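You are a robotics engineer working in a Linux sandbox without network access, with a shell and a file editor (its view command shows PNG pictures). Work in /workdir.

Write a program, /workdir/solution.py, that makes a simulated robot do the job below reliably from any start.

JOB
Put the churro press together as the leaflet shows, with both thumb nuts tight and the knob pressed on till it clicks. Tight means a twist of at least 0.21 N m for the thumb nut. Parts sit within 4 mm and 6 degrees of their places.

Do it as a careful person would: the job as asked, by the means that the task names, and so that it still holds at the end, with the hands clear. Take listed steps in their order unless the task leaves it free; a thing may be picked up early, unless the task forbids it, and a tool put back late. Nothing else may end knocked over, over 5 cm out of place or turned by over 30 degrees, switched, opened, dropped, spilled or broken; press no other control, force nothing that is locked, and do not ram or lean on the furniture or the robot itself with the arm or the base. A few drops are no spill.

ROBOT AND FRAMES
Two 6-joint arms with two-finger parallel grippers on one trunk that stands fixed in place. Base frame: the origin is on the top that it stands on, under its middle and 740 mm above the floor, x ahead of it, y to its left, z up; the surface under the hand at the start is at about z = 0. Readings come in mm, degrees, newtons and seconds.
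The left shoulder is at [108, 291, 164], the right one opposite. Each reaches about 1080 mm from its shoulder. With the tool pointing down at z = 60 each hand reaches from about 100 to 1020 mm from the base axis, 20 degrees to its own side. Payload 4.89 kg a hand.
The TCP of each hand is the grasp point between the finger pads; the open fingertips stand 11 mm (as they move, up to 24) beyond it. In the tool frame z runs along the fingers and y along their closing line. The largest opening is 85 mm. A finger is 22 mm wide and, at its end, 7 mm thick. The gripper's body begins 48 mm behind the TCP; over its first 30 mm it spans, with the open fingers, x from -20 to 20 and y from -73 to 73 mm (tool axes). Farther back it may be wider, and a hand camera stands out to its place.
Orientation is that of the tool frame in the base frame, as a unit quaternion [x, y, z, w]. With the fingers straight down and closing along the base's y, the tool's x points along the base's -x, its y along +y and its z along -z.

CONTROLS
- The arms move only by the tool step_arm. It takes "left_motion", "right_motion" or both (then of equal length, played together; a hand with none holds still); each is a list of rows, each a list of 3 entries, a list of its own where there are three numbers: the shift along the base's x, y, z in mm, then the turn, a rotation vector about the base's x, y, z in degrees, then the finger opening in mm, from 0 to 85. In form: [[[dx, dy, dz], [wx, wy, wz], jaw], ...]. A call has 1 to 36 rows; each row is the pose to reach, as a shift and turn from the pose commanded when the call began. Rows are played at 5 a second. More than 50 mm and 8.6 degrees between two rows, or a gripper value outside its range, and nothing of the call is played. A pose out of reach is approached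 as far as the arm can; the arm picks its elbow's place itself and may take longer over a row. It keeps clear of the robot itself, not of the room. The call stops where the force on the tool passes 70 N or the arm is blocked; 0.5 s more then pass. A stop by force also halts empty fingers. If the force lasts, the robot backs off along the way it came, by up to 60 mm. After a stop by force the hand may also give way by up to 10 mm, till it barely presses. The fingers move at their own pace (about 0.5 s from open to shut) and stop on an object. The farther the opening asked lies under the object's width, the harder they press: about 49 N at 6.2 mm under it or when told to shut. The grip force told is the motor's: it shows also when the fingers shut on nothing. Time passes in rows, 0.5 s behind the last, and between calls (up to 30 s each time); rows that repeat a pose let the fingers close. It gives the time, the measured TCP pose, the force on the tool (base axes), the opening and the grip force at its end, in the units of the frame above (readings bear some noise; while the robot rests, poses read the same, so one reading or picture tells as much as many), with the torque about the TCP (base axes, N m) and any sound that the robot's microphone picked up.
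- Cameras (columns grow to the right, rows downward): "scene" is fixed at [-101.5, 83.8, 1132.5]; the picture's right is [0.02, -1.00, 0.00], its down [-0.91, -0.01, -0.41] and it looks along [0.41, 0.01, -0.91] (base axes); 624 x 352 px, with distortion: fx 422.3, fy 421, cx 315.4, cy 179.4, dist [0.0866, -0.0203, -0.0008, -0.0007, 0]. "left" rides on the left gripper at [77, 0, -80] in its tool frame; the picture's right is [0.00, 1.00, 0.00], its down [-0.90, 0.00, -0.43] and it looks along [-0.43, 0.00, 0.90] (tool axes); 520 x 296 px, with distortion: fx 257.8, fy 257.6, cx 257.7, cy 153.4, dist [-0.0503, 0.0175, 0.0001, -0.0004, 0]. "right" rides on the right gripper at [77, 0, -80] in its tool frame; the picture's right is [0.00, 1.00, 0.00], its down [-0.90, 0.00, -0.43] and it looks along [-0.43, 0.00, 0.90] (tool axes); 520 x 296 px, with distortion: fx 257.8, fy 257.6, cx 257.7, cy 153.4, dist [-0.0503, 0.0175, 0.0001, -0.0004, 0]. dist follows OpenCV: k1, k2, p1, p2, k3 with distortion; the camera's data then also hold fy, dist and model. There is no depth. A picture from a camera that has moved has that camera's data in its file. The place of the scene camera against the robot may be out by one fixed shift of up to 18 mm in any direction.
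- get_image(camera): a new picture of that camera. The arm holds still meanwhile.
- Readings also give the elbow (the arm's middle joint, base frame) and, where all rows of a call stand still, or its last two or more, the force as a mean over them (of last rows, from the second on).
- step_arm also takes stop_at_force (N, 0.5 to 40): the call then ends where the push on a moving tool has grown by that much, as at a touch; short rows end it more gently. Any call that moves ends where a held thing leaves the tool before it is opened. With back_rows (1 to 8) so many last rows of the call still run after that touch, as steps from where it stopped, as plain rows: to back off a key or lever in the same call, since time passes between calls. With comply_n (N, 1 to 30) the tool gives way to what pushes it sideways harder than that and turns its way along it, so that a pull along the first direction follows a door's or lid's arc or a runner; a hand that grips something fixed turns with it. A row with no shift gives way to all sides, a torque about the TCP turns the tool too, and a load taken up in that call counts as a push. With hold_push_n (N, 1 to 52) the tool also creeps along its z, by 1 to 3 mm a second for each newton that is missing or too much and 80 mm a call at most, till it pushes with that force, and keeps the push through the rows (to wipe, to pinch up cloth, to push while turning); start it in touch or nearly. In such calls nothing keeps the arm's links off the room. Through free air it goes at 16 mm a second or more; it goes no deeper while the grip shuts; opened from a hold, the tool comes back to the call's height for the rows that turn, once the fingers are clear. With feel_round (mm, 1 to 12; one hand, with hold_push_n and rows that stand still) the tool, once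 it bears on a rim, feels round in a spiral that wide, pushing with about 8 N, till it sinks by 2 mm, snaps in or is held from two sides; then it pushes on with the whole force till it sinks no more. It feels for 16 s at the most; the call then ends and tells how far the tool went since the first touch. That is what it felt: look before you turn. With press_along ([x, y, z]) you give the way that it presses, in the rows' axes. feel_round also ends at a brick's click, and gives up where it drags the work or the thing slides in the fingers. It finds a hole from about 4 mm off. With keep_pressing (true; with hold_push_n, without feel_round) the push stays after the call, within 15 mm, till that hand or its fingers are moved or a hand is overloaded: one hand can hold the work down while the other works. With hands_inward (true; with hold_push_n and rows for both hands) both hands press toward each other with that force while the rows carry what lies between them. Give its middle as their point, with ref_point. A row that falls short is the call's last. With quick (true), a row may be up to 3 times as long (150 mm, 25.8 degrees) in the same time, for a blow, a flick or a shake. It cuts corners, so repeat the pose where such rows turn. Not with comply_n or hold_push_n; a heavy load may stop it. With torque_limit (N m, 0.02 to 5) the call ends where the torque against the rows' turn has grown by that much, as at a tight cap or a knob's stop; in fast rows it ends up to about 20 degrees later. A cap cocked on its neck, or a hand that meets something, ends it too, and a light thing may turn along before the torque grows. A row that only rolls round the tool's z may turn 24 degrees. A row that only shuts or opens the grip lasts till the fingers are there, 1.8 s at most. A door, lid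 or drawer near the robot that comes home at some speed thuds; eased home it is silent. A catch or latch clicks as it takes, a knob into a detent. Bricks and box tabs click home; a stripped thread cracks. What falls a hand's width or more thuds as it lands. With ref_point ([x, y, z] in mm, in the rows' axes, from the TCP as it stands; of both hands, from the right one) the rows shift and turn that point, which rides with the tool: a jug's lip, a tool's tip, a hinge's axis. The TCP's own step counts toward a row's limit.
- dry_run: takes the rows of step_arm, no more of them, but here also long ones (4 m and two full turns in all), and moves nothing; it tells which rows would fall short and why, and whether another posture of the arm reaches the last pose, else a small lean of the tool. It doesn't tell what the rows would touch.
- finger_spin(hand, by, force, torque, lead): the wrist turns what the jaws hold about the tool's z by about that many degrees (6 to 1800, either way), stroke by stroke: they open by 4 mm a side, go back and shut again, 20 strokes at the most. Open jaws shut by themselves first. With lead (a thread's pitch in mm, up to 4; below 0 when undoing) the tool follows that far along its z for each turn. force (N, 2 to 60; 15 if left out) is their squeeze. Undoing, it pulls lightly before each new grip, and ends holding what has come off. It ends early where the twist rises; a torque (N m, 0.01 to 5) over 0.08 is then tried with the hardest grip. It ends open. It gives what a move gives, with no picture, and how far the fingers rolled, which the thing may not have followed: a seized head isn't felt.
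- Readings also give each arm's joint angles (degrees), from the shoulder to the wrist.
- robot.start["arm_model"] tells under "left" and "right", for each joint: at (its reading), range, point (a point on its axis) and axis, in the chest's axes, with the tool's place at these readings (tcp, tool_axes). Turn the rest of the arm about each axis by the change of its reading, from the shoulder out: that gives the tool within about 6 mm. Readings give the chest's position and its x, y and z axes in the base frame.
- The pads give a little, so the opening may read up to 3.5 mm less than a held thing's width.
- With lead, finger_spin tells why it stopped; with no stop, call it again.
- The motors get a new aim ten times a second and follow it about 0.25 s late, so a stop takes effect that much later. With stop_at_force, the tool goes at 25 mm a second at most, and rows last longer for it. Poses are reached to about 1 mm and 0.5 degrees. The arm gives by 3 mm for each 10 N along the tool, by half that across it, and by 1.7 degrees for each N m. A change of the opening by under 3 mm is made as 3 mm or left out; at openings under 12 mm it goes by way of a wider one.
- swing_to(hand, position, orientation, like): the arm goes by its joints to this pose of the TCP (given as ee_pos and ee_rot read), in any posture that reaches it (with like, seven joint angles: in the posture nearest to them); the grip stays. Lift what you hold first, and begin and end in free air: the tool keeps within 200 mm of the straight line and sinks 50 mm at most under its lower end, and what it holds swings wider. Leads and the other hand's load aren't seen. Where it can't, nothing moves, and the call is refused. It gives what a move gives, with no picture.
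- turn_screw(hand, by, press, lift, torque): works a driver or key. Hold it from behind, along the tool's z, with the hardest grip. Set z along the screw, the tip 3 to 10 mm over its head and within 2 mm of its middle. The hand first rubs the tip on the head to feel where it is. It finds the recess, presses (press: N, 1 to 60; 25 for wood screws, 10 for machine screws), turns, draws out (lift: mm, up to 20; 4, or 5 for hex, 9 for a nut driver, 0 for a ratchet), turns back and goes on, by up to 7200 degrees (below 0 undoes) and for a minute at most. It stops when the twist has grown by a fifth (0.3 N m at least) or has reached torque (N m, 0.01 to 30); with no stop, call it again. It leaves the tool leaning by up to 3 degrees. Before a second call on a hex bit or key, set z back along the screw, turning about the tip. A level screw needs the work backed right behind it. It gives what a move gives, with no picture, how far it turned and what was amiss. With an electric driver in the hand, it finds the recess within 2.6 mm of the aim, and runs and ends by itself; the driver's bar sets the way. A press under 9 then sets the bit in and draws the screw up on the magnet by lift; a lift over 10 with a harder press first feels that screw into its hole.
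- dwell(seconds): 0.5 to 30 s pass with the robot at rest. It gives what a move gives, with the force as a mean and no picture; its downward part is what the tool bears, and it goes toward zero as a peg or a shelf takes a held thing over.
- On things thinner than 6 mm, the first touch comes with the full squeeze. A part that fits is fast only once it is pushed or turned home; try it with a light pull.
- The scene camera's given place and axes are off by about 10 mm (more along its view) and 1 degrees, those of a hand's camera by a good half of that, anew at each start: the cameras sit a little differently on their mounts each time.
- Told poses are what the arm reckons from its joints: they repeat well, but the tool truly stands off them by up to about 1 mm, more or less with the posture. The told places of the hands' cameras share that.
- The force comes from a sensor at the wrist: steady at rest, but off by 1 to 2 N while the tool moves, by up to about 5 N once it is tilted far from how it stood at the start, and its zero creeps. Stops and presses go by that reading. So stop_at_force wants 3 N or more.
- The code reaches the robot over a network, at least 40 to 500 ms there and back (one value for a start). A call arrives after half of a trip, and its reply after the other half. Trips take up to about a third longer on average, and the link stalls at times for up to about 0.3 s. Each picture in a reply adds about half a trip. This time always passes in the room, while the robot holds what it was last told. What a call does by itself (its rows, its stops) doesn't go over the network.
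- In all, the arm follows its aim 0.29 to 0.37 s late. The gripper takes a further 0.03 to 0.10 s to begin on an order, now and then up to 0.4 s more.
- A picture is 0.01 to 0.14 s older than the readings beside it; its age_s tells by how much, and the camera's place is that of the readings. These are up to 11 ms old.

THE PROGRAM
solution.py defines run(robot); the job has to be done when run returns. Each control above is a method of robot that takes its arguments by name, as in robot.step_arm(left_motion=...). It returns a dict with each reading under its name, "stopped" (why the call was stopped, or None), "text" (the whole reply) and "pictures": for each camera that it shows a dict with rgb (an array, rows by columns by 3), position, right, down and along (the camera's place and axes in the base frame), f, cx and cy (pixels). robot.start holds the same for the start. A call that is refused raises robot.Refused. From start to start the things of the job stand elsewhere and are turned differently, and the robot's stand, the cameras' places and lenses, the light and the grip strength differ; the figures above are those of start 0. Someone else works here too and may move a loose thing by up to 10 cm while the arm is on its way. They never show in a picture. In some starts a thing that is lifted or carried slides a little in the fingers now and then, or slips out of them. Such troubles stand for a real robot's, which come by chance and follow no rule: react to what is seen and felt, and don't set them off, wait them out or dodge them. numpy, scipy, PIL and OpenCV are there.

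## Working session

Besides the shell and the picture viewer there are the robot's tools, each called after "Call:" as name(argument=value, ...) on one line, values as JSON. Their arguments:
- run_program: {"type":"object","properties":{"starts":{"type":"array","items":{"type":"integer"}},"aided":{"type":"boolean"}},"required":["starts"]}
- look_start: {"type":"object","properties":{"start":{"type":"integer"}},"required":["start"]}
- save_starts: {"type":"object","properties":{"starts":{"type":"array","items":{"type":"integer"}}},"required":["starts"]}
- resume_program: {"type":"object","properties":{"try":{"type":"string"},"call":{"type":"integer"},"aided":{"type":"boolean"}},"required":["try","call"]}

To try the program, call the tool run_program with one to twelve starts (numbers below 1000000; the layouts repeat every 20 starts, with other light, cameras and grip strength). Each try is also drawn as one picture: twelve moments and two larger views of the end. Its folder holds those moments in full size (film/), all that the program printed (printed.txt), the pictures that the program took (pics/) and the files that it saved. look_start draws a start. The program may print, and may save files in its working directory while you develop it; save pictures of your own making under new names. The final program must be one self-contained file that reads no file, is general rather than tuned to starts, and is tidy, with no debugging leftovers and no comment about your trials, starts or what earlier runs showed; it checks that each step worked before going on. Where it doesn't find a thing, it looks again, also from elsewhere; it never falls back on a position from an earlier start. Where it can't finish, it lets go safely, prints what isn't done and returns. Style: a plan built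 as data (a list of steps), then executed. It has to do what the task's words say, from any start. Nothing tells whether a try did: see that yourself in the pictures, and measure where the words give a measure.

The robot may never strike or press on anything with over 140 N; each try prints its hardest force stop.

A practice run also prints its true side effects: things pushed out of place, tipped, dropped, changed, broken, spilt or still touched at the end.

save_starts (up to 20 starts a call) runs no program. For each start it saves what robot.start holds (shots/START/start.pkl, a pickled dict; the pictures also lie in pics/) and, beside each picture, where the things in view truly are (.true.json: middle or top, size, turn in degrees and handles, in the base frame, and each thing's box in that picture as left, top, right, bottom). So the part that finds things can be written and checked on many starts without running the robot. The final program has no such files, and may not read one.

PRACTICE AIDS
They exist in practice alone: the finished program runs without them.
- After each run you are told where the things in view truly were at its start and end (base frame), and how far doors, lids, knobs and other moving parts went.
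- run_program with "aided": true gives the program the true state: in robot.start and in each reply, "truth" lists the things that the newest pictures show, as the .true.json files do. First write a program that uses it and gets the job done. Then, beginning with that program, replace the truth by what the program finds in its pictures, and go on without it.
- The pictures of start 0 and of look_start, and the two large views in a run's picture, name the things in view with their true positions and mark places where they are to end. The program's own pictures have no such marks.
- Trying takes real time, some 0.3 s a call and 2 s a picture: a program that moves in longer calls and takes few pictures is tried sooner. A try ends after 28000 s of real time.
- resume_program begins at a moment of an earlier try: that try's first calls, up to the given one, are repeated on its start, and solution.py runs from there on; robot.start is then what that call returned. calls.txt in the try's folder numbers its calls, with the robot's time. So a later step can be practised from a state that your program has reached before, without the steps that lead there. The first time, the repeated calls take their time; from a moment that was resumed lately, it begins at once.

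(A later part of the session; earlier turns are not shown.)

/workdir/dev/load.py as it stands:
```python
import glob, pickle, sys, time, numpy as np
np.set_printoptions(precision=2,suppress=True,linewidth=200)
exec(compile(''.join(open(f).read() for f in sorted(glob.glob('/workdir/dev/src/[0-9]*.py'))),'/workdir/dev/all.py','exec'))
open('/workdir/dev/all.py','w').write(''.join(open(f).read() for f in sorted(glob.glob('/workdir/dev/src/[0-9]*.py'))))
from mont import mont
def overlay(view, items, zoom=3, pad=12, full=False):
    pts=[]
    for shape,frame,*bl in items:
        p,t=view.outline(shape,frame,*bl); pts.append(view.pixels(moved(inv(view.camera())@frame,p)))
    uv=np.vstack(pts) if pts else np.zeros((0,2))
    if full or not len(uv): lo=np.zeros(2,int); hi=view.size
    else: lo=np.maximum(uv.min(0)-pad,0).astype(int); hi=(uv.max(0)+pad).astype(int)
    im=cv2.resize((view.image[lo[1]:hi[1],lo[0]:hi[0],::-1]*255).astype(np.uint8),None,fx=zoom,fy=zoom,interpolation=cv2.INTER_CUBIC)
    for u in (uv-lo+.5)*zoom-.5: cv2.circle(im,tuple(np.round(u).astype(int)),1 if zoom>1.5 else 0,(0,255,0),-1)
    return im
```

```bash
cd /workdir/dev; cat src/30_arms.py src/40_cell.py src/45_scout.py
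```

```text
# ---------------------------------------------------------------- arms

FLIP = pose(turn=(0, 180, 0))       # from a hand's frame (z up, camera behind its x) to its tool frame
UPPER_ARM, FOREARM, WRIST_OFFSET, WRIST_LINK, TOOL_LENGTH = 425, 392, 134, 100, 242
MAST = Shape(tubes=[(0, 0, 50, 0, 0, 140), (-55, 0, 35, 0, 0, 1200)])


def hand_pose(spot):
    """A spot is (x, y, z, yaw, pitch, roll) of the TCP; with no pitch and roll the fingers point down."""
    return upright(*spot[:4]) @ pose(turn=(0, -spot[4], 0)) @ pose(turn=(spot[5], 0, 0))


def spot_of(frame, near_yaw):
    yaw, dip, roll = bearing(frame[:, 0]), np.arcsin(frame[2, 0]), np.arctan2(frame[2, 1], frame[2, 2])
    return np.r_[frame[:3, 3], near_yaw + wrapped(yaw - near_yaw), np.degrees([dip, roll])]


def raised(spot, by):
    return spot + (0, 0, by, 0, 0, 0)


def at_height(spot, z):
    return raised(spot, z - spot[2])


@cache
def gripper_balls(jaw):
    """Balls (x, y, z, radius) in the hand's frame that cover the gripper and its camera."""
    tip, half = -fingertip(jaw), jaw / 2
    balls = [(0, 0, 122, 39), (-83, 0, 92, 21), (-55, 0, 108, 11), (42, 0, 94, 17), (42, 0, 112, 17)]
    for side in (-1, 1):
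        balls += [(x, side * (half + 3.5), tip + z, 4.5) for x in (-7, 0, 7) for z in (4, 12, 22, 32)]
        balls += [(x, side * (half + 9), tip + z, 6) for x in (-4, 4) for z in (18, 30)]
        balls += [(x, side * y, z, 11) for x in (-6, 6) for y, z in
                  ((half + 6, tip + 48), (half + 18, tip + 48), (half / 2 + 36, tip + 70), (55, tip + 93))]
        balls += [(0, side * y, z, 20) for y, z in ((12, 68), (22, 84))]
    return np.array(balls, float)


def laden_balls(kind, grip):
    """The same with a thing in the jaws; grip is the thing's pose in the hand's frame."""
    return np.vstack([gripper_balls(kind.width), np.insert(moved(grip, kind.hull()), 3, 0, axis=1)])


def placed(spot, balls):
    return np.c_[moved(hand_pose(spot), balls[:, :3]), balls[:, 3]]


def lowest(balls):
    return (balls[:, 2] - balls[:, 3]).min()


def chain(start, end, radius):
    count = int(norm(end - start) / (0.8 * radius)) + 2
    return np.c_[np.linspace(start, end, count), np.full(count, radius)]


def gap_between(balls, others):
    return (cdist(balls[:, :3], others[:, :3]) - balls[:, 3:] - others[:, 3]).min()


def gap_to(balls, solids):
    """The least gap between the balls and the (shape, pose) pairs."""
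    gaps = [shape.gaps(moved(inv(frame), balls[:, :3])) - balls[:, 3] for shape, frame in solids]
    return np.min(gaps, initial=1000)


def through(spots, stride=40.0):
    """The spots, a stride apart at most, on straight lines from the first of the given ones through the rest."""
    path = []
    for start, end in zip(spots, spots[1:]):
        count = int(np.ceil(max(1, norm((end - start)[:3]) / stride, abs(end - start)[3:].sum() / 8)))
        path += list(np.linspace(start, end, count + 1)[1:])
    return path


class Arm:
    """One arm: where its links stand at a spot, and the calls that move it."""

    def __init__(self, robot, hand):
        self.robot, self.hand, self.reading = robot, hand, robot.start
        self.side = 1 if hand == "left" else -1
        self.base = np.add(robot.start["chest position"], robot.start["arm_model"][hand]["point"][0])
        self.jaw = min(85.0, self.width())
        self.spot = self.spot_for(self.measured())
        self.settled = False                # whether a picture's data have confirmed the spot
        self.stand = None                   # the stand's pose as this arm reckons it, once it has looked closely
        self.load = self.grip = None        # the thing in the jaws, and its pose in the hand's frame
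        self.sounds = []                    # what the microphone picked up during its moves

    def read(self, name):
        return np.array(self.reading[f"{self.hand}_{name}"], float)

    def width(self):
        return float(self.read("grip_width"))

    def measured(self):
        return pose(self.read("ee_pos"), Rotation.from_quat(self.read("ee_rot")).as_rotvec(degrees=True)) @ FLIP

    def balls(self):
        return laden_balls(self.load.kind, self.grip) if self.load else gripper_balls(self.jaw)

    def heading(self, frame):
        """The direction of the arm's plane with the hand at this pose."""
        reach = (moved(frame, (0, 0, TOOL_LENGTH)) - self.base)[:2]
        return bearing(reach) + self.side * np.degrees(np.arcsin(min(1.0, WRIST_OFFSET / norm(reach))))

    def spot_for(self, frame):
        return spot_of(frame, self.heading(frame))

    def polar(self, spot):
        """A spot as (heading, the wrist's reach, z, yaw from the heading, pitch, roll)."""
        frame = hand_pose(spot)
        heading = self.heading(frame)
        reach = (moved(frame, (0, 0, TOOL_LENGTH)) - self.base) @ upright(0, 0, 0, heading)[:3, 0]
        return np.r_[heading, reach, spot[2], spot[3] - heading, spot[4:]]

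    def cartesian(self, polar):
        heading, reach, z, yaw = polar[:4]
        wrist = moved(upright(*self.base, heading), (reach, -self.side * WRIST_OFFSET, 0))
        spot = np.r_[wrist[:2], z, heading + yaw, polar[4:]]
        spot[:2] -= TOOL_LENGTH * hand_pose(spot)[:2, 2]
        return spot

    def sweep(self, polars):
        """The spots on a way through these polar places, which swings round the arm's base."""
        path = [self.cartesian(polars[0])]
        for start, end in zip(polars, polars[1:]):
            turn, reach, rise, yaw, pitch, roll = end - start
            length = norm((np.radians(turn) * (max(start[1], end[1]) + 60), reach, rise)) + 4.3 * abs(pitch)
            count = int(np.ceil(max(1, length / 38, (abs(turn + yaw) + abs(pitch) + abs(roll)) / 7.9)))
            path += [self.cartesian(polar) for polar in np.linspace(start, end, count + 1)[1:]]
        return path

    def shoulder(self, heading):
        return chain(self.base, moved(upright(*self.base, heading), (0, -150 * self.side, 0)), 62)

    def links(self, spot):
        """Per link from the foot to the gripper, balls that cover it; None where the arm can't take the spot."""
        frame = hand_pose(spot)
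        wrist, heading = moved(frame, (0, 0, TOOL_LENGTH)), self.heading(frame)
        ahead, up = upright(0, 0, 0, heading)[:3, 0], np.array([0, 0, 1.0])
        inward = self.side * np.array([ahead[1], -ahead[0], 0])
        link = self.side * unit(np.cross(frame[:3, 2], inward))
        knuckle = wrist - WRIST_LINK * link
        reach = knuckle - WRIST_OFFSET * inward - self.base
        span = norm(reach)
        twist = max(abs(spot[3] - heading), abs(bearing(link @ frame[:3, :3])))
        if twist > 168 or reach @ ahead < 40 or not 135 < span < UPPER_ARM + FOREARM - 12:
            return None
        rise = np.arctan2(reach[2], reach @ ahead) + np.arccos(
            (UPPER_ARM ** 2 + span ** 2 - FOREARM ** 2) / (2 * UPPER_ARM * span))
        elbow = self.base + UPPER_ARM * (np.cos(rise) * ahead + np.sin(rise) * up)
        return [chain(self.base * (1, 1, 0), self.base, 66), self.shoulder(heading),
                chain(self.base + 138 * inward, elbow + 138 * inward, 50),
                chain(elbow + 150 * inward, elbow + 10 * inward, 62), chain(elbow, self.base + reach, 44),
                chain(self.base + reach, knuckle, 46), chain(knuckle, wrist, 46),
                chain(wrist, moved(frame, (0, 0, 150)), 44)]

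    def body(self, spot, hand_balls):
        return np.vstack([*(self.links(spot) or ()), placed(spot, hand_balls)])

    def play(self, path, jaw=None, retreating=False, **stop_at):
        """Runs through the spots, a row each; tells whether the stop that was asked for came."""
        self.jaw = self.jaw if jaw is None else float(jaw)
        for first in range(0, len(path), 36):
            start, spots = self.spot, path[first:first + 36]
            turns = Rotation.from_matrix([(hand_pose(spot) @ inv(hand_pose(start)))[:3, :3] for spot in spots])
            rows = [[(spot - start)[:3].tolist(), turn.tolist(), self.jaw]
                    for spot, turn in zip(spots, turns.as_rotvec(degrees=True))]
            self.reading = self.robot.step_arm(**{f"{self.hand}_motion": rows}, **stop_at)
            self.spot = spots[-1].copy()
            self.sounds += [self.reading["heard"]] if "heard" in self.reading else []
            stop, short = self.reading["stopped"] or "", "out of reach" in self.reading["text"]
            if "row's line" in stop and np.allclose(at_height(self.spot, start[2]), start):
                self.spot[2] = self.measured()[2, 3]
            elif stop or short:
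                self.spot, self.settled = self.spot_for(self.measured()), False
            if self.load and abs(self.width() - self.load.kind.width) > 4:
                raise Setback(f"the {self.load.kind.name} slipped out of the fingers")
            if "blocked" in stop and not retreating:
                passed = [start, *spots[:norm(np.subtract(spots, self.spot), axis=1).argmin()]]
                self.play(through([self.spot, *passed[:-4:-1]]), retreating=True)
            if short or stop and "asked" not in stop:
                raise Setback(f"the {self.hand} arm " + (stop or "fell short"))
            if stop:
                return True
        return False

    def feel_to(self, spot, force=6.0, stride=5.0):
        """Goes slowly to the spot; tells whether it touched something first."""
        return self.play(through([self.spot, spot], stride), stop_at_force=force)

    def set_jaw(self, jaw):
        self.play([self.spot] * 2, jaw)


# ---------------------------------------------------------------- the work cell: what stands where, and ways round it

CORNER = Shape(boxes=[((-2000, 435, 0), (2000, 2000, 2000)), ((745, -2000, 0), (2000, 2000, 2000))])
SIDES = Shape(boxes=[CORNER.boxes[1], ((-2000, -2000, 0), (-745, 2000, 2000))])
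TABLE = (640, 430)      # half its size, about the stand and in the stand's axes
LOOK_HEIGHT = 235       # of the TCP: the fingers stay over all loose parts
CEILING = 480


@dataclass(eq=False)
class Thing:
    kind: Shape
    frame: np.ndarray = None        # None while it is held or missing
    last_seen: np.ndarray = None    # where to look first when it is missing
    fixed: bool = False             # part of the press


class Cell:
    """Keeps track of the things and the arms, and moves the arms clear of them and of each other."""

    def __init__(self, robot):
        self.robot = robot
        self.arms = [Arm(robot, hand) for hand in MOUNTS]
        self.stand, self.leaflet = Thing(STAND, fixed=True), Thing(LEAFLET)
        self.parts = [Thing(kind) for kind in (NOZZLE, BARREL, PLUNGER, YOKE, NUT, NUT, KNOB)]
        self.loose = [Thing(RING), *self.parts]
        self.things = [self.stand, self.leaflet, *self.loose]

    def other(self, arm):
        return self.arms[arm is self.arms[0]]

    def solids(self, ignoring=()):
        return [(thing.kind, thing.frame) for thing in self.things if thing.frame is not None and thing not in ignoring]

    def room(self):
        """The mast, and the walls as far as they are known: one is behind the leaflet and one to its right."""
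        if self.stand.frame is None:
            return [(MAST, np.eye(4))]
        if self.leaflet.frame is None:
            return [(MAST, np.eye(4)), (SIDES, self.stand.frame)]
        behind = moved(inv(self.stand.frame), self.leaflet.frame[:3, 3])[1] > 0
        return [(MAST, np.eye(4)), (CORNER, self.stand.frame @ upright(0, 0, 0, 0 if behind else 180))]

    def clearance(self, arm, spot, hand_balls, ignoring=(), floor=0):
        """The gap between the arm and the things; -inf where it can't be or meets the floor, the room or itself."""
        links, hand = arm.links(spot), placed(spot, hand_balls)
        if links is None or lowest(hand) < floor or lowest(np.vstack(links[4:])) < 15:
            return -np.inf
        balls = np.vstack([np.vstack(links[1:]) + (0, 0, 0, 8), hand])
        firm = min(gap_between(hand, np.vstack(links[:5])) - 25,
                   gap_between(np.vstack(links[5:]), np.vstack(links[:3])) - 33, gap_to(balls, self.room()) + 4)
        return min(firm + 2, gap_to(balls, self.solids(ignoring))) if firm > 0 else -np.inf

    def column_gap(self, arm, spot, hand_balls, ignoring=()):
        """The least clearance on the way straight down to the spot."""
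        gaps = [self.clearance(arm, spot, hand_balls, ignoring)]
        for rise in (20, 45, 75, 110, 150):
            if gaps[-1] > 0 and arm.links(raised(spot, rise)) is not None:
                gaps.append(self.clearance(arm, raised(spot, rise), hand_balls, ignoring))
        return min(gaps)

    def route(self, arm, start, goal, hand_balls, ignoring=(), avoid=None):
        """The lowest clear way from over the start to over the goal, or None; avoid is the other arm's body."""
        def lifted(spot, height):
            while height > spot[2] and arm.links(at_height(spot, height)) is None:
                height -= 15
            return at_height(spot, max(height, spot[2]))

        def gap(spot):
            if avoid is not None and gap_between(arm.body(spot, hand_balls), avoid) < least_apart:
                return -np.inf
            return self.clearance(arm, spot, hand_balls, ignoring, floor=20)

        headings = np.linspace(arm.polar(start)[0], arm.polar(goal)[0], 25)
        enough = min(20, gap_to(np.vstack([arm.shoulder(heading) for heading in headings]), self.solids(ignoring)) - 9)
        best, found = 2, None
        if enough < best:
            return None
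        least_apart = 0 if avoid is None else min(30, gap_between(arm.body(start, hand_balls), avoid) - 3)
        for height in np.arange(min(start[2], goal[2]), max(CEILING, start[2], goal[2]) + 1, 25):
            first, last = (arm.polar(lifted(spot, height)) for spot in (start, goal))
            for reach in (None, 300, 480):
                middle = [np.r_[(first[0] + last[0]) / 2, reach, height, (first + last)[3:] / 2]] if reach else []
                path, least = arm.sweep([first, *middle, last]), np.inf
                if all((least := min(least, gap(spot))) > best for spot in [path[0], *path[:0:-1]]):
                    best, found = least + 2, through([start, *path])
                    if least >= enough:
                        return found
        return found

    def kept_low(self, arm, path):
        """The same way, rising only shortly before it must: a part that slips out falls no farther than need be."""
        level = [spot for spot, before in zip(path, [arm.spot, *path]) if norm(at_height(spot - before, 0)) > 0.01]
        lowered, balls = [arm.spot], arm.balls()
        for index, spot in enumerate(level):
            z = lowered[-1][2]
            while z < spot[2] and any(self.clearance(arm, at_height(ahead, z), balls, floor=20) < 18
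                                      for ahead in [lowered[-1], *level[index:index + 2]]):
                z = min(z + 20, spot[2])
            lowered += [at_height(lowered[-1], z)] * int(z > lowered[-1][2]) + [at_height(spot, z)]
        return lowered

    def parking(self, arm, spots, hand_balls, ignoring=()):
        """The way, empty if need be, by which the other arm gets clear of these spots; None if there is none."""
        other = self.other(arm)
        swept = np.vstack([arm.body(spot, hand_balls) for spot in spots])
        swept = swept[np.unique(np.rint(swept / 12), axis=0, return_index=True)[1]]
        here, now = other.polar(other.spot), gap_between(other.body(other.spot, other.balls()), swept)
        if now > 45:
            return []
        places = []
        for turn, reach, z in grid(spread(105, 15), (180, 300, 430, 580), (360, 500)):
            spot = other.cartesian(np.r_[here[0] + turn, reach, z, np.clip(here[3], -150, 150), 0, 0])
            if self.clearance(other, spot, other.balls(), ignoring) > 12:
                apart = gap_between(other.body(spot, other.balls()), swept)
                if apart > max(25, now + 5):
                    places.append((abs(turn) / 5 - min(apart, 100), spot))
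        for _, spot in sorted(places, key=lambda place: place[0])[:20]:
            path = self.route(other, other.spot, spot, other.balls(), ignoring, arm.body(arm.spot, arm.balls()))
            if path:
                return path + through([path[-1], spot])
        return [] if now > 25 else None

    def travel(self, arm, goal, onward=()):
        """Moves the arm to the goal, with the other one out of the way, also of the spots that come next."""
        path = self.route(arm, arm.spot, goal, arm.balls())
        if path and arm.load:
            path = self.kept_low(arm, path)
            path = through([*path, at_height(goal, max(goal[2], path[-1][2]))], 30)
        parking = path and self.parking(arm, [*path, *through([path[-1], goal]), *onward], arm.balls())
        if parking is None:
            raise Setback(f"the {arm.hand} arm has no clear way")
        self.other(arm).play(parking)
        arm.play(path)
        if path[-1][2] > goal[2] + 0.1 and arm.feel_to(goal):
            raise Setback(f"the {arm.hand} hand touched something on its way down")

    def back_off(self, arm):
        """Raises the hand slowly till it is clear of the things."""
        spot = raised(arm.spot, 35)
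        while (spot[2] < 420 and arm.links(raised(spot, 10)) is not None
               and gap_to(placed(spot, arm.balls()), self.solids()) < 12):
            spot = raised(spot, 10)
        if arm.feel_to(spot, force=12):
            raise Setback(f"the {arm.hand} hand caught on something as it rose")

    def drawn_back(self, arm, heading, reach, yaw):
        """A polar place high over the table, as near to this reach as leaves the elbow clear of the walls."""
        for reach in range(reach, 520, 20):
            elbow = arm.links(arm.cartesian(np.r_[heading, reach, 440, 0, 0, 0]))[3]
            if gap_to(elbow, self.room()) > 15 and (self.stand.frame is not None or abs(elbow[:, 1]).max() < 530):
                break
        return np.r_[heading, reach, 440, yaw, 0, 0]


# ---------------------------------------------------------------- looking for things

class Scout(Cell):
    """Finds the things with the hand cameras, and finds them again when they have moved or fallen."""

    def __init__(self, robot):
        super().__init__(robot)
        self.mount_errors = {hand: np.zeros(6) for hand in MOUNTS}
        self.decoys = []        # (kind, place) where a closer look did not bear a sighting out

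    def look(self, arm):
        """Takes a picture; its camera data tell the hand's pose more finely than the readings do."""
        picture = self.robot.get_image(camera=arm.hand)["pictures"][arm.hand]
        other = self.other(arm)
        balls = np.vstack([*(arm.links(arm.spot) or ()), other.body(other.spot, other.balls())])
        view = View(picture, arm.hand, arm.width(), self.mount_errors, Shape(tubes=MAST.tubes, balls=balls))
        arm.spot = arm.spot + (spot_of(view.tool @ FLIP, arm.spot[3]) - arm.spot) * (0.4 if arm.settled else 1)
        arm.settled = True
        return view

    def look_from(self, arm, spots):
        """Yields pictures from those of the spots that the arm can get to."""
        for spot in spots:
            if self.column_gap(arm, spot, arm.balls()) > 6:
                with suppress(Setback):
                    self.travel(arm, spot)
                    yield self.look(arm)

    @staticmethod
    def aimed(arm, point, distance, yaw, pitch):
        """The spot from which the camera looks at the point; the yaw counts from the arm's heading."""
        frame = hand_pose((0, 0, 0, arm.heading(pose(point)) + yaw, pitch, 0))
        frame[:3, 3] = point - moved(frame @ FLIP @ MOUNTS[arm.hand], (0, 0, distance))
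        return arm.spot_for(frame)

    def handiest(self, point):
        return sorted(self.arms, key=lambda arm: abs(norm((point - arm.base)[:2]) - 450) + 100 * (arm.stand is None))

    def close_views(self, point, distance, blockers):
        """Up to three pictures of a place from different sides."""
        views, sides = [], []
        for farther, arm, yaw in product((0, 90), self.handiest(point), (-110, 0, 110, 155, 55, -55, -155)):
            spot = self.aimed(arm, point, distance + farther, yaw, 0 if farther else 10)
            eye = (hand_pose(spot) @ FLIP @ MOUNTS[arm.hand])[:3, 3]
            hidden = any(shape.hides(moved(inv(frame), [point]), moved(inv(frame), eye), 3) for shape, frame in blockers)
            if len(views) < 3 and not hidden and all(abs(wrapped(spot[3] - side)) > 40 for side in sides):
                for view in self.look_from(arm, [spot]):
                    views.append(view)
                    sides.append(spot[3])
        return views

    def lookouts(self, near):
        """Batches of pictures: of the given place first, then all round from more and more places."""
        for arm in self.handiest(near) if near is not None else ():
            yield self.look_from(arm, [self.aimed(arm, near * (1, 1, 0), 420, yaw, 0) for yaw in (-90, 0, 90)])
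        headings = [arm.polar(arm.spot)[0] for arm in self.arms]
        for reach, heading in ((260, None), (460, None), (400, -30), (400, 25), (300, -60)):
            views = []
            for arm, present in zip(self.arms, headings):
                place = present if heading is None else arm.side * heading, reach
                yaws = spread(150, 75) * (1 if arm.polar(arm.spot)[3] < 0 else -1)
                views += self.look_from(arm, [arm.cartesian(self.drawn_back(arm, *place, yaw)) for yaw in yaws])
            yield views

    def missing(self):
        return [thing for thing in self.loose if thing.frame is None and all(arm.load is not thing for arm in self.arms)]

    def plausible(self, kind, match):
        """Whether a match is over the table and not within something else."""
        middle = kind.middle(match.frame)
        return (match.count > 15 and (abs(moved(inv(self.stand.frame), middle)[:2]) < TABLE).all()
                and gap_to(np.array([[*middle, 0]]), self.solids()) > 4)

    def survey(self):
        """The first look round. The arms draw back without swinging, as their shoulders might meet a tall part."""
        for arm in self.arms:
            start = arm.polar(raised(arm.spot, 50))
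            arm.play(through([arm.spot, *arm.sweep([start, self.drawn_back(arm, start[0], 260, start[3])])]), 85)
        views = []
        for batch in self.lookouts(None):
            views += batch
            if self.stand.frame is None:
                self.find_stand(views)
            if self.stand.frame is not None:
                self.find_standing(views)
            if not set(self.parts) & set(self.missing()):
                break
        if self.stand.frame is None:
            raise GiveUp("the press's stand was not found")

    def find_stand(self, views):
        """Finds the stand, and by it and the fingers how the cameras sit on their mounts."""
        by_hand = {view.hand: [other for other in views if other.hand == view.hand] for view in views}
        for own in by_hand.values():
            calibrate_roughly(own[:5])
        for frame in Overlay(views, [], 2.0).peaks(STAND, np.arange(0, 180, 5), 4):
            fits = {hand: calibrate(own, frame) for hand, own in by_hand.items()}
            fits = {hand: fit for hand, fit in fits.items() if fit[1].merit > 0.48 and fit[1].count > 250}
            if fits:
                self.mount_errors.update({hand: error for hand, (error, _) in fits.items()})
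                self.stand.frame = max((match for _, match in fits.values()), key=lambda match: match.count).frame
                return

    def find_standing(self, views):
        """Finds the leaflet and the things that stand upright; the clearest matches claim their places first."""
        if self.leaflet.frame is None:
            self.leaflet.frame = find_leaflet(views, Overlay(views, self.solids(), 1.2), self.stand.frame)
        overlay = Overlay(views, self.solids(), 1.2)
        sightings = [(kind, match) for kind in dict.fromkeys(thing.kind for thing in self.missing())
                     for match in standing(views, overlay, kind, self.solids())]
        for kind, match in sorted(sightings, key=lambda sighting: -sighting[1].merit):
            wanted = [thing for thing in self.missing() if thing.kind is kind]
            if wanted and match.merit > 0.4 and self.plausible(kind, match):
                wanted[0].frame = match.frame

    def lose(self, thing, near):
        thing.frame, thing.last_seen, thing.fixed = None, np.array(near[:3]), False

    def search(self, thing):
        """Looks for a missing thing, however it may lie, till it is found or no place to look from is left."""
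        views, near = [], thing.last_seen
        for batch in map(list, self.lookouts(near)):
            views = views[-6:] + batch
            if batch:
                self.find_knocked(views)
                self.find_lying(thing, views)
            if thing.frame is not None:
                return
        thing.last_seen = None

    def find_knocked(self, views):
        """Finds again the things that are plainly no longer where they were."""
        for thing in self.loose:
            if thing.frame is not None and not thing.fixed:
                match = recognise(views, thing.kind, thing.frame, self.solids([thing]), 4.5)
                if match.count > 60 and match.merit < 0.25:
                    self.lose(thing, thing.frame[:3, 3])
                    self.find_lying(thing, views)

    def find_lying(self, thing, views):
        """Looks closely at the likeliest sightings of a missing thing, till one is borne out."""
        def promise(match):
            middle = kind.middle(match.frame)
            letdowns = sum(other is kind and norm(place - middle) < 15 for other, place in self.decoys)
            away = 0 if thing.last_seen is None else norm((middle - thing.last_seen)[:2])
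            return (match.merit - 0.15 - 0.13 * letdowns) * np.sqrt(match.count) / (1 + away / 400)

        kind, solids = thing.kind, self.solids()
        matches = [match for match in lying(views, Overlay(views, solids, 1.2), kind, solids)
                   if self.plausible(kind, match) and promise(match) > 1]
        for match in sorted(matches, key=promise, reverse=True)[:3]:
            thing.frame, middle = match.frame, kind.middle(match.frame)
            close = self.close_views(middle, 205 + kind.height / 2, solids)
            match = identify(close, kind, middle, solids) if close else match
            thing.frame = None
            if match.merit > 0.38 and self.plausible(kind, match):
                thing.frame = match.frame
                return
            self.decoys.append((kind, middle))

    def calibrate_closely(self, arm):
        """Looks at the stand from all round, for the accuracy that setting parts into it takes."""
        point, views = moved(self.stand.frame, (0, 0, 90)), []
        distance = 310 if any(part.kind is PLUNGER and part.fixed for part in self.parts) else 265
        for looks in (((-100, 0), (-20, -20), (30, 10), (110, -10), (0, 0)), ((60, 0), (-60, 10), (150, 0), (-140, 0))):
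            views += self.look_from(arm, [self.aimed(arm, point, distance, *look) for look in looks])
            if len(views) > 3:
                error, match = calibrate(views, self.stand.frame, self.solids([self.stand]))
                if match.merit > 0.45:
                    self.mount_errors[arm.hand], arm.stand = error, match.frame
                    return
        raise Setback(f"the {arm.hand} camera gave no clear picture of the stand")
```

```bash
cd /workdir/dev; cat src/50_job.py; cat spy.txt; cat mock.py mockall.sh
```

```text
# ---------------------------------------------------------------- the job

LIFT = 45       # a part is carried at least so high, which is over all the low ones


@dataclass
class Step:
    """One part to be set onto the press. Heights are those of the part's foot."""
    words: str
    kind: Kind
    along: float            # its place on the line of the posts
    hover: float            # for the last look
    catches: tuple          # where it may catch on its way down; on the last it is meant to bear
    seat: float             # where it ends
    turns: tuple            # the yaws from the line of the posts at which the hand fits in
    fasten: callable = None
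    swing: float = 0        # how far the hand turns either way to fasten it

    def frame(self, stand, z, turn=0.0):
        return stand @ upright(self.along, 0, z, turn)


@dataclass
class Errand:
    """How to take a thing and where to bring it."""
    arm: Arm
    turn: float             # of the hand round the thing
    slant: float
    goal: np.ndarray        # the thing's pose at the end
    parking: list           # the other arm's way out

    def grasp(self, thing):
        return self.arm.spot_for(thing.frame @ upright(0, 0, 0, self.turn) @ thing.kind.hold(self.slant))


def wide_jaw(kind):
    return min(85, kind.width + 24)


def firm_jaw(kind):
    return max(0, kind.width - 9) if kind.width > 20 else 0


class Job(Cell):
    """Picks parts up, sets them onto the press and fastens them."""

    def __init__(self, robot):
        super().__init__(robot)
        self.failed = []        # (thing, arm, yaw) of grasps that came to nothing

    # ------------------------------------------------------------ planning

    def column_gap(self, arm, spot, hand_balls, ignoring):
        """The least clearance on the way straight down to the spot."""
        gaps = [self.clearance(arm, spot, hand_balls, ignoring)]
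        for rise in (20, 45, 75, 110, 150):
            if gaps[-1] > 0 and arm.links(raised(spot, rise)) is not None:
                gaps.append(self.clearance(arm, raised(spot, rise), hand_balls, ignoring))
        return min(gaps)

    def seats(self, step, arm, slant, ignoring):
        """The ways for the arm to set the part onto the press, as (the part's pose, the hand's spots)."""
        ignoring, found = [*ignoring, *(thing for thing in self.things if thing.fixed)], []
        for turn in step.turns:
            goal = step.frame(self.stand.frame, step.catches[-1], turn)
            spot = arm.spot_for(goal @ step.kind.hold(slant))
            spots = [spot + (0, 0, 0, swing, 0, 0) for swing in spread(step.swing, 25)]
            gap = min(self.column_gap(arm, spot, gripper_balls(step.kind.width + 12), ignoring) for spot in spots)
            if gap > 4:
                found.append((abs(arm.polar(spot)[3]) / 20 - min(gap, 30), goal, [raised(spot, step.hover - goal[2, 3]), *spots]))
        return [way[1:] for way in sorted(found, key=lambda way: way[0])]

    def free_places(self, thing, arm, slant, ignoring):
        """The ways for the arm to stand the thing on a free place of the table, in the same form."""
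        here = (arm.spot if arm.load else thing.frame[:3, 3])[:2]
        points = moved(self.stand.frame, grid(spread(320, 40), spread(200, 40), [8]))
        solids = [*self.solids([thing]), *self.room()]
        free = np.min([shape.gaps(moved(inv(frame), points)) for shape, frame in solids], axis=0) - thing.kind.radius
        from_arms = cdist(points[:, :2], [each.base[:2] for each in self.arms])
        good = ((free > 40) & (from_arms.min(1) > 290) & (from_arms.max(1) < 780) & (points[:, 0] > 120)
                & (norm(points - self.stand.frame[:3, 3], axis=1) > 165))
        cost = norm(points[:, :2] - here, axis=1) - 4 * np.minimum(free, 80)
        for point in points[good][np.argsort(cost[good])]:
            for yaw in (0, 60, -60, 120, -120):
                goal = upright(*point[:2], 0, arm.heading(pose(point)) + yaw)
                spot = arm.spot_for(goal @ thing.kind.hold(slant))
                if self.column_gap(arm, spot, gripper_balls(wide_jaw(thing.kind)), [thing, *ignoring]) > 15:
                    yield goal, [raised(spot, 30), spot]
                    break

    def look_spot(self, arm, grasp, kind):
        spot = at_height(grasp, max(LOOK_HEIGHT, kind.height + 70))
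        while arm.links(spot) is None:
            spot = raised(spot, -5)
        return spot

    def plan(self, thing, slants, destinations, ignoring=()):
        """The best errand that takes the thing to one of the destinations, or None."""
        kind, options = thing.kind, []
        opened = gripper_balls(wide_jaw(kind))
        for arm, slant, turn in product(self.arms, slants, range(0, 360, 15 if kind.round else 180)):
            errand = Errand(arm, turn, slant, None, None)
            grasp = errand.grasp(thing)
            if abs(grasp[5]) < 5 and abs(grasp[4]) < 52:
                gap = self.column_gap(arm, grasp, opened, [thing, *ignoring])
                _, reach, _, yaw, _, roll = arm.polar(grasp)
                repeats = sum((thing, arm) == tried[:2] and 1 + (abs(wrapped(grasp[3] - tried[2])) < 40) for tried in self.failed)
                cost = (abs(slant) + abs(roll) + abs(yaw) / 30 + abs(reach - 420) / 40 + 6 * (arm.stand is None)
                        + 6 * repeats - min(gap, 25))
                if gap > 1.5:
                    options.append((cost, errand, grasp))
        tries = dict.fromkeys(product(self.arms, slants), 0)
        for _, errand, grasp in sorted(options, key=lambda option: option[0]):
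            arm, grip = errand.arm, inv(kind.hold(errand.slant))
            tries[arm, errand.slant] += 1
            if tries[arm, errand.slant] > 8:
                continue
            approach = self.route(arm, arm.spot, self.look_spot(arm, grasp, kind), opened, ignoring)
            for errand.goal, spots in islice(destinations(arm, errand.slant, [thing, *ignoring]), 4) if approach else ():
                carry = self.route(arm, raised(grasp, LIFT), spots[0], laden_balls(kind, grip), [thing, *ignoring])
                if carry:
                    errand.parking = self.parking(arm, approach + through([approach[-1], grasp, *carry, *spots]), opened, ignoring)
                    if errand.parking is not None:
                        return errand
        return None

    def plan_aside(self, thing):
        return self.plan(thing, (0, 25, -25, 45, -45, 60, -60), partial(self.free_places, thing))

    # ------------------------------------------------------------ taking and putting down

    def lose(self, thing, near):
        thing.frame, thing.last_seen, thing.fixed = None, np.array(near[:3]), False

    def sight(self, arm, thing, doubt):
        """Looks whether the thing is still at its place, and refines that."""
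        view, solids = self.look(arm), self.solids([thing])
        match = recognise([view], thing.kind, thing.frame, solids, doubt)
        if match.merit < 0.38:
            self.lose(thing, thing.frame[:3, 3])
            raise Setback(f"the {thing.kind.name} is not where it was")
        thing.frame = match.frame
        return view, match

    def pick(self, thing, errand):
        arm, kind = errand.arm, thing.kind
        self.other(arm).play(errand.parking)
        arm.set_jaw(wide_jaw(kind))
        grasp = errand.grasp(thing)
        self.failed.append((thing, arm, grasp[3]))
        self.travel(arm, self.look_spot(arm, grasp, kind), [grasp])
        self.sight(arm, thing, 9)
        for rise in (kind.height - kind.grip + 10, 0):
            spot = raised(errand.grasp(thing), rise)
            arm.play(through([arm.spot, at_height(spot, arm.spot[2])]))
            if arm.feel_to(spot):
                self.lose(thing, spot)
                raise Setback(f"the hand touched something on its way down to the {kind.name}")
            self.sight(arm, thing, 4.5)
        arm.play(through([arm.spot, errand.grasp(thing)]))
        arm.set_jaw(firm_jaw(kind))
        self.lose(thing, arm.spot)
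        if abs(arm.width() - kind.width) > 3:
            raise Setback(f"the fingers missed the {kind.name}")
        arm.load, arm.grip = thing, inv(kind.hold(errand.slant))
        if arm.feel_to(raised(arm.spot, LIFT), force=15):
            raise Setback(f"the {kind.name} is stuck")
        self.check_grip(arm)
        self.failed.pop()

    def check_grip(self, arm):
        """Measures how the part sits in the fingers."""
        view, kind = self.look(arm), arm.load.kind
        hand = view.tool @ FLIP
        about = hand @ pose((0, 0, 10 - fingertip(kind.width)))
        match, tipped = (refine([view], kind, hand @ arm.grip, doubt, self.solids(), about) for doubt in
                         ((6, 0.5, 12, 0, 0, 0), (6, 0.5, 12, 0.7, 12, 0 if kind.round else 0.7)))
        if tipped.merit > match.merit + (0.04 if kind.height < 50 else 0):
            match = tipped
        if match.merit < 0.3:
            raise Setback(f"the {kind.name} sits badly in the fingers")
        arm.grip = inv(hand) @ match.frame
        return view

    def let_go(self, arm, frame, fixed=False):
        thing, arm.load = arm.load, None
        thing.frame, thing.fixed = frame, fixed
        arm.set_jaw(thing.kind.width + 12)
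        self.back_off(arm)

    def put_down(self, arm, goal):
        """Stands the held thing on the table."""
        self.travel(arm, raised(arm.spot_for(goal @ inv(arm.grip)), 30))
        with suppress(Setback):
            self.check_grip(arm)
        spot = arm.spot_for(goal @ inv(arm.grip))
        if not arm.play(through([arm.spot, raised(spot, 8)], 5) + through([raised(spot, 8), raised(spot, -8)], 1.5), stop_at_force=5):
            raise Setback("the table was not felt")
        self.let_go(arm, goal)

    def put_aside(self, thing, errand):
        self.pick(thing, errand)
        self.put_down(errand.arm, errand.goal)

    def fetch(self, step):
        """Gets the step's part into a hand that can set it onto the press; returns the errand."""
        for _ in range(4):
            loose = [thing for thing in self.parts if thing.kind is step.kind and not thing.fixed]
            if all(thing.frame is None for thing in loose):
                self.search(loose[:1], loose[0].last_seen)
            found = [thing for thing in loose if thing.frame is not None]
            if not found:
                raise GiveUp(f"the {step.kind.name} is nowhere to be seen")
            thing, seats = found[0], partial(self.seats, step)
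            errand = self.plan(thing, (0,), seats)
            if errand and errand.arm.stand is None:
                self.calibrate_closely(errand.arm)
            elif errand:
                self.pick(thing, errand)
                return errand
            else:
                in_the_way = [other for other in self.parts if other.kind.height > 50 and other is not thing
                              and other.frame is not None and not other.fixed and self.plan(thing, (0,), seats, [other])]
                for other in [*in_the_way, thing]:
                    errand = self.plan_aside(other)
                    if errand:
                        self.put_aside(other, errand)
                        break
                else:
                    raise Setback(f"neither hand can get at the {step.kind.name}")
        raise Setback(f"the {step.kind.name} is still out of reach")

    # ------------------------------------------------------------ setting parts onto the press

    def align(self, arm, step, turn):
        """Measures the part and the stand in one picture; returns the stand's pose."""
        view = self.check_grip(arm)
        blockers = [*self.solids([self.stand]), (step.kind, view.tool @ FLIP @ arm.grip)]
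        seen = refine([view], STAND, arm.stand, (1, 1, 0.3, 0, 0, 0.5), blockers).frame
        stand = upright(*(seen + arm.stand)[:3, 3] / 2, bearing((seen + arm.stand)[:, 0]))
        if lean_of(arm.grip) > 7:
            raise Setback(f"the {step.kind.name} has tipped in the fingers")
        return stand

    def insert(self, arm, step, turn):
        """Lowers the held part by feel till it bears where it should; returns the stand's pose as it was met."""
        self.travel(arm, arm.spot_for(step.frame(arm.stand, step.hover, turn) @ inv(arm.grip)))
        for nudge in ((0, 0), (0, 0), (0.8, 0), (-0.8, 0), (0, 0.8), (0, -0.8)):
            stand = self.align(arm, step, turn) @ upright(*nudge)
            hover = arm.spot_for(step.frame(stand, step.hover, turn) @ inv(arm.grip))
            arm.play(through([arm.spot, hover]))
            heights = [step.hover]
            while heights[-1] > step.catches[-1] - 4:
                heights.append(heights[-1] - (1 if abs(np.subtract(step.catches, heights[-1] - 2)).min() < 7 else 5))
            touched = arm.play([raised(hover, z - step.hover) for z in heights[1:]], stop_at_force=5)
            if touched and abs((arm.measured() @ arm.grip)[2, 3] - step.catches[-1]) < 3:
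                return stand
            if arm.feel_to(hover, force=15):
                break
        raise Setback(f"the {step.kind.name} does not go in")

    def screw_down(self, arm, step, stand, turn):
        """Runs the nut down its stud stroke by stroke, then tightens it by the twist that the wrist feels."""
        def spot(z, swing):
            return arm.spot_for(step.frame(stand, z, turn + swing) @ inv(arm.grip))

        def regrip(z, jaw):
            arm.set_jaw(NUT.width + 9)
            arm.grip = inv(NUT.hold())
            start = spot(z, step.swing)
            arm.play([arm.spot + (start - arm.spot) * (0, 0, 0, k / 5, 0, 0) for k in range(1, 6)] + [start])
            zero = arm.read("wrist_torque")[2]
            arm.set_jaw(jaw)
            return zero

        nut, z = arm.load, (arm.measured() @ arm.grip)[2, 3] - 1
        arm.play([spot(z, swing) for swing in np.linspace(0, step.swing, 8)])
        arm.load = None
        for stroke in range(30):
            if abs(arm.width() - NUT.width) > 3:
                raise Setback("the thumb nut fell off its stud")
            if arm.play([spot(z, swing) for swing in np.linspace(step.swing, -step.swing, 15)], torque_limit=0.1) and stroke > 12:
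                break
            z = max(step.seat, z - 0.35)
            regrip(z, NUT.width - 4.5)
        arm.load = None
        for _ in range(3):
            zero, firm = regrip(step.seat, firm_jaw(NUT)), 0
            for swing in np.arange(step.swing, -step.swing, -3):
                arm.play([spot(step.seat, swing - 3)])
                firm += arm.read("wrist_torque")[2] - zero > 0.3
                if firm == 2:
                    arm.load = nut
                    return
        raise Setback("the thumb nut does not get tight")

    def press_on(self, arm, step, stand, turn):
        """Pushes the knob down, harder and harder, till it clicks."""
        start, clicked = arm.spot, False
        for depth in np.arange(4, 44, 2):
            arm.play([raised(start, -depth)])
            clicked = "heard" in arm.reading
            if clicked or arm.read("contact_force")[2] > 55:
                break
        arm.play([raised(start, -depth - 2)])
        arm.play(through([arm.spot, at_height(start, arm.measured()[2, 3])]))
        if not clicked:
            raise Setback("the knob did not click")

    def attempt(self, step):
        errand = self.fetch(step)
        arm, thing = errand.arm, errand.arm.load
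        turn = bearing(errand.goal[:, 0]) - bearing(self.stand.frame[:, 0])
        stand = self.insert(arm, step, turn)
        if step.fasten:
            step.fasten(self, arm, step, stand, turn)
        self.let_go(arm, step.frame(self.stand.frame, step.seat), fixed=True)
        match = refine([self.look(arm)], step.kind, step.frame(arm.stand, step.seat), (1.4, 1.4, 1.4, 0, 0, 0), self.solids([thing]))
        if match.merit < 0.3:
            self.lose(thing, thing.frame[:3, 3])
            raise Setback(f"the {step.kind.name} is not to be seen in its place")

    def free_hands(self):
        """After a setback: puts down what is held, and raises the hands."""
        for arm in self.arms:
            if arm.load and abs(arm.width() - arm.load.kind.width) > 4:
                self.lose(arm.load, arm.spot)
                arm.load = None
            if arm.load:
                self.back_off(arm)
                slant = arm.spot_for(inv(arm.grip))[4]
                for goal, _ in islice(self.free_places(arm.load, arm, slant, ()), 1):
                    self.put_down(arm, goal)
            elif arm.spot[2] < LOOK_HEIGHT or self.clearance(arm, arm.spot, arm.balls()) < 12:
                arm.set_jaw(min(85, arm.width() + 12))
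                self.back_off(arm)

    def carry_out(self, step):
        for _ in range(10):
            try:
                self.free_hands()
                return self.attempt(step)
            except (Setback, self.robot.Refused) as trouble:
                print(f"{step.words}: {trouble}")
        raise GiveUp("too many attempts failed")

    def withdraw(self):
        for arm in self.arms:
            with suppress(Setback, self.robot.Refused):
                self.free_hands()
                here = arm.polar(arm.spot)
                self.travel(arm, arm.cartesian(self.drawn_back(arm, here[0], 260, here[3])))


BETWEEN_POSTS, ALONG_POSTS, ANY_WAY = (35, 145, 215, 325), (0, 180), tuple(range(0, 360, 45))
PLAN = [
    Step("nozzle into the cup, cone down", NOZZLE, 0, 80, (69.7,), 56, BETWEEN_POSTS),
    Step("barrel onto the nozzle", BARREL, 0, 94, (86, 79), 79, BETWEEN_POSTS),
    Step("plunger into the barrel", PLUNGER, 0, 187, (179, 79), 79, ANY_WAY),
    Step("yoke over the rod and the studs", YOKE, 0, 252, (244, 200, 179), 179, ALONG_POSTS),
    Step("first thumb nut tight", NUT, POSTS[0], 210, (199,), 191, ALONG_POSTS, Job.screw_down, 50),
    Step("second thumb nut tight", NUT, POSTS[1], 210, (199,), 191, ALONG_POSTS, Job.screw_down, 50),
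    Step("knob pressed onto the rod", KNOB, 0, 254, (244, 232), 230, ANY_WAY, Job.press_on),
]


def run(robot):
    job, to_do = Job(robot), list(PLAN)
    try:
        job.survey()
        while to_do:
            job.carry_out(to_do[0])
            print("Done:", to_do.pop(0).words)
    except (GiveUp, Setback, robot.Refused) as trouble:
        print(f"Stopping: {trouble}. Not done: " + "; ".join(step.words for step in to_do))
    job.withdraw()


# ================================================================ development wrapper
import sys, pickle, time, traceback
np.set_printoptions(precision=1, suppress=True, linewidth=220)


class Spy:
    def __init__(s, r):
        s.r = r; s.start = r.start; s.Refused = r.Refused; s.shots = []; s.last = r.start; s.truth = r.start.get('truth'); s.n = 0

    def __getattr__(s, name):
        def call(**kw):
            out = getattr(s.r, name)(**kw); s.n += 1
            if name == 'get_image':
                c = kw['camera']; s.truth = out.get('truth')
                s.shots.append(dict(out['pictures'][c], cam=c, call=s.n, truth=s.truth, reading={k: v for k, v in s.last.items() if k not in ('pictures', 'truth', 'text', 'arm_model')}))
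                print(f"  #{s.n} pic {len(s.shots) - 1} {c}")
            elif name != 'dry_run':
                s.last = out; h = kw.get('hand') or ('left' if 'left_motion' in kw else 'right')
                ex = {k: v for k, v in out.items() if k not in ('stopped', 'text', 't', 'truth', 'pictures') and not k.startswith(('left_', 'right_', 'chest', 'left joints', 'right joints', 'stopped in', 'head pan'))}
                print(f"  #{s.n} {out['t']} {h[0]} n{len(kw.get(h + '_motion', ()))}", {k: v for k, v in kw.items() if 'motion' not in k} or '', out[h + '_ee_pos'], 'F', out[h + '_contact_force'], 'T', out[h + '_wrist_torque'], 'w', out[h + '_grip_width'], out[h + '_grip_force'], (out['stopped'] or '')[:70], ex or '')
            return out
        return call


NAMES = {'nozzle': 'star nozzle', 'barrel': 'press barrel', 'yoke': 'yoke bar', 'knob': 'plunger knob'}


def _true(job, kind, frame):
    T = [t for t in job.robot.truth or () if t['name'] == NAMES.get(kind.name, kind.name)]
    if not T or frame is None: return T and [(t['centre'], t['tilt']) for t in T]
    m = kind.middle(frame); t = min(T, key=lambda t: norm(t['centre'] - m))
    return f"err {m - t['centre']} tilt {t['tilt']} yaw {t['yaw']}"


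def _f(frame):
    return None if frame is None else f"{frame[:3, 3]} y{bearing(frame[:, 0]):.1f} l{lean_of(frame):.1f}"


def _trace(owner, name, before=None, after=None):
    inner = owner[name] if isinstance(owner, dict) else getattr(owner, name)

    def outer(*a, **k):
        if before: print(name.upper(), before(*a, **k))
        t = time.process_time(); out = inner(*a, **k); t = time.process_time() - t
        if after: print(name.upper(), after(out, *a, **k), f'[{t:.0f}s]' if t > 3 else '')
        return out
    if isinstance(owner, dict): owner[name] = outer
    else: setattr(owner, name, outer)


_trace(globals(), 'refine', after=lambda m, views, shape, *a, **k: f"{getattr(shape, 'name', 'stand')} {_f(m.frame)} merit {m.merit:.2f} n{m.count}" if len(views) == 1 else '.')
_trace(globals(), 'calibrate', after=lambda o, views, *a, **k: f"{views[0].hand} {len(views)} {o[0]} {_f(o[1].frame)} merit {o[1].merit:.2f} n{o[1].count}")
_trace(Cell, 'find_things', after=lambda o, job, views: f"{len(views)} views\n" + '\n'.join(f"    {getattr(t.kind, 'name', '-')} {_f(t.frame)}" for t in job.things))
_trace(Job, 'sight', after=lambda o, job, arm, thing, *a, **k: f"{thing.kind.name} {_true(job, thing.kind, thing.frame)}")
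_trace(Job, 'check_grip', after=lambda o, job, arm, *a, **k: f"{_f(arm.grip)} nominal {inv(arm.load.kind.hold())[2, 3]:.1f} {_true(job, arm.load.kind, arm.measured() @ arm.grip)}")
_trace(Job, 'plan', after=lambda e, job, thing, *a, **k: f"{thing.kind.name} " + ('none' if e is None else f"{e.arm.hand} turn {e.turn} slant {e.slant} goal {_f(e.goal)} park {len(e.parking)}"))
_trace(Job, 'insert', before=lambda job, arm, step, turn: f"{step.words} {turn:.0f}", after=lambda o, job, arm, *a: f"bears at {_f(arm.measured() @ arm.grip)} stand {_f(o)}")
_run = run


def run(robot):
    real = sys.stdout; sys.stdout = open('log.txt', 'w', buffering=1); spy = Spy(robot)
    try: _run(spy)
    except Exception: traceback.print_exc(file=sys.stdout); print('CRASH', file=real)
    finally:
        sys.stdout.close(); sys.stdout = real; pickle.dump(spy.shots, open('shots.pkl', 'wb'))
        print(''.join(l for l in open('log.txt') if l[0].islower() or l.startswith('Stop')), 'done', sum(l.startswith('Done') for l in open('log.txt')))
from load import *
import load, traceback
SH={'star nozzle':NOZZLE,'press barrel':BARREL,'plunger':PLUNGER,'yoke bar':YOKE,'thumb nut':NUT,'plunger knob':KNOB,'wooden ring':RING}
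L=pickle.load(open('/workdir/work/layouts.pkl','rb'))
class Robot:
    class Refused(Exception): pass
    def __init__(s,start):
        s.start=dict(start); s.state=dict(start); s.calls=0; s.rows=0; s.width={}; s.touch=None
    def step_arm(s,**kw):
        h='left' if 'left_motion' in kw else 'right'; rows=kw[h+'_motion']; s.calls+=1; s.rows+=len(rows)
        assert 1<=len(rows)<=36
        p=np.zeros(3); r=Rotation.identity()
        for d,w,j in rows:
            q=Rotation.from_rotvec(w,degrees=True); a=(q*r.inv()).as_rotvec(degrees=True)
            roll=norm(np.subtract(d,p))<1 and norm(a[:2])<0.5
            assert norm(np.subtract(d,p))<=50 and (norm(a)<=8.6 or roll and norm(a)<24),(d,p,a)
            p=np.array(d); r=q
        st=dict(s.state); st[h+'_ee_pos']=np.add(st[h+'_ee_pos'],p); st[h+'_ee_rot']=(r*Rotation.from_quat(st[h+'_ee_rot'])).as_quat()
        st[h+'_grip_width']=max(rows[-1][2],s.width.get(h,0)); st['text']=''; st['stopped']=None
        s.state=st; return st
class Mock(Job):
    def __init__(s,n,jitter=0):
        s.lay=L[n]; super().__init__(Robot(s.lay['start'])); s.log=[]; s.pics=0; s.jitter=jitter; s.rng=np.random.default_rng(n+100*jitter)
    def look(s,arm): s.pics+=1
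    def find_stand(s,views): s.stand.frame=s.lay['stand']
    def find_things(s,views):
        s.log.append(f'views{len(views)}')
        lf=[t for t in s.lay['T'] if t['name']=='leaflet']
        s.leaflet.frame=upright(*lf[0]['centre'][:2],0,lf[0]['yaw']) if lf else upright(-176,74,0,90)
        for t in s.lay['T']:
            if t['name'] in SH:
                th=next(x for x in s.things if x.kind is SH[t['name']] and x.frame is None); th.frame=upright(*t['centre'][:2],0,t['yaw'])
    def calibrate_closely(s,arm):
        point=moved(s.stand.frame,(0,0,90)); d=310 if s.parts[2].fixed else 265
        v=s.look_from(arm,[s.aimed(arm,point,d,*l) for l in ((-100, 0), (-20, -20), (30, 10), (110, -10), (0, 0))]); s.log.append(f'cal{arm.hand[0]}{len(v)}'); arm.stand=s.stand.frame
    def sight(s,arm,thing,doubt):
        s.robot.width[arm.hand]=thing.kind.width; s.pics+=1; return None,None
    def check_lean(s,*a): pass
    def check_grip(s,arm): s.pics+=1
    def pick(s,thing,e):
        s.log.append(f'{thing.kind.name[:7]}:{e.arm.hand[0]}'+(f'/{e.slant}' if e.slant else '')+('P' if e.parking else '')); super().pick(thing,e)
    def let_go(s,arm,frame,fixed=False):
        s.robot.width[arm.hand]=0; super().let_go(arm,frame,fixed)
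    def put_down(s,arm,goal):
        s.log.append(f'->{goal[:2,3].round()}')
        s.travel(arm, raised(arm.spot_for(goal @ inv(arm.grip)), 30)); arm.feel_to(arm.spot_for(goal @ inv(arm.grip))); s.let_go(arm,goal)
    def insert(s,arm,step,turn):
        s.travel(arm, arm.spot_for(step.frame(arm.stand, step.hover, turn) @ inv(arm.grip)))
        arm.feel_to(arm.spot_for(step.frame(arm.stand, step.catches[-1], turn) @ inv(arm.grip))); return arm.stand
    def attempt(s,step):
        e=s.fetch(step); arm=e.arm
        turn = bearing(e.goal[:, 0]) - bearing(s.stand.frame[:, 0])
        s.insert(arm,step,turn); s.let_go(arm, step.frame(s.stand.frame, step.seat), fixed=True)
def go(n):
    t=time.time(); m=Mock(n)
    try:
        m.survey()
        for st in PLAN: m.carry_out(st)
        m.withdraw(); res='ok'
    except (GiveUp,Setback) as e: res=f'FAIL {e}'
    print(n,res,f'{time.time()-t:.0f}s calls{m.robot.calls} rows{m.robot.rows} pics{m.pics}',' '.join(m.log),flush=True); return m
if __name__=='__main__':
    for n in sys.argv[1:]: go(int(n))
cd /workdir/dev; export OMP_NUM_THREADS=1; (timeout 550 python mock.py 0 2 4 6 8 10 12 14 16 18 > /tmp/a.txt 2>&1 &  timeout 550 python mock.py 1 3 5 7 9 11 13 15 17 19 > /tmp/b.txt 2>&1; wait); cat /tmp/a.txt /tmp/b.txt | uniq -c | cut -c6-230
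```

```bash
cd /workdir; ls; ls -d */ | head; D=$(ls -d runs/* tries/* 2>/dev/null | tail -30); echo $D | cut -c1-600; grep -rhoE "'heard': '[^']*'" --include=log.txt . | sort | uniq -c; grep -rhoE "w [0-9.]+ [0-9.]+ [a-zA-Z].{10,69}" --include=log.txt . | sed -E 's/^w [0-9.]+ [0-9.]+ //; s/[0-9.]+/N/g' | cut -c1-70 | sort | uniq -c | sort -rn | head -20
```

```text
dev
pics
runs
shots
solution.py
start0
work
dev/
pics/
runs/
shots/
start0/
work/
runs/020_start114 runs/020_start115 runs/020_start116 runs/020_start117 runs/020_start118 runs/020_start119 runs/021_start16 runs/022_start0 runs/023_start1 runs/023_start10 runs/023_start2 runs/023_start3 runs/023_start4 runs/023_start5 runs/023_start6 runs/023_start7 runs/023_start8 runs/023_start9 runs/024_start3 runs/025_start10 runs/025_start12 runs/025_start14 runs/025_start15 runs/025_start18 runs/025_start19 runs/025_start2 runs/025_start4 runs/025_start8 runs/025_start9 runs/026_start17
      4 'heard': 'snap'
     52 'heard': 'thud'
     15 stopped in row N (left hand): the force on the tool changed by as muc
     10 stopped in row N (right hand): the force on the tool changed by as muc
     10 stopped in row N (left hand): the force on the tool changed by as much
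      9 stopped in row N (right hand): the force on the tool changed by as mu
      8 stopped in row N (right hand): the arm was blocked (forearm on somethi
      6 stopped in row N (right hand): the torque grew by the amount asked; t
      4 stopped in row N (right hand): the arm was blocked (forearm on someth
      4 stopped in row N (left hand): the held thing left the tool; the comma
      3 stopped in row N (right hand): the held thing left the tool; the comma
      3 stopped in row N (right hand): the held thing left the tool; the comm
      2 stopped in row N (right hand): the arm was blocked; the commanded pos
      2 stopped in row N (left hand): the torque grew by the amount asked; th
      2 stopped in row N (left hand): the held thing left the tool; the comman
```

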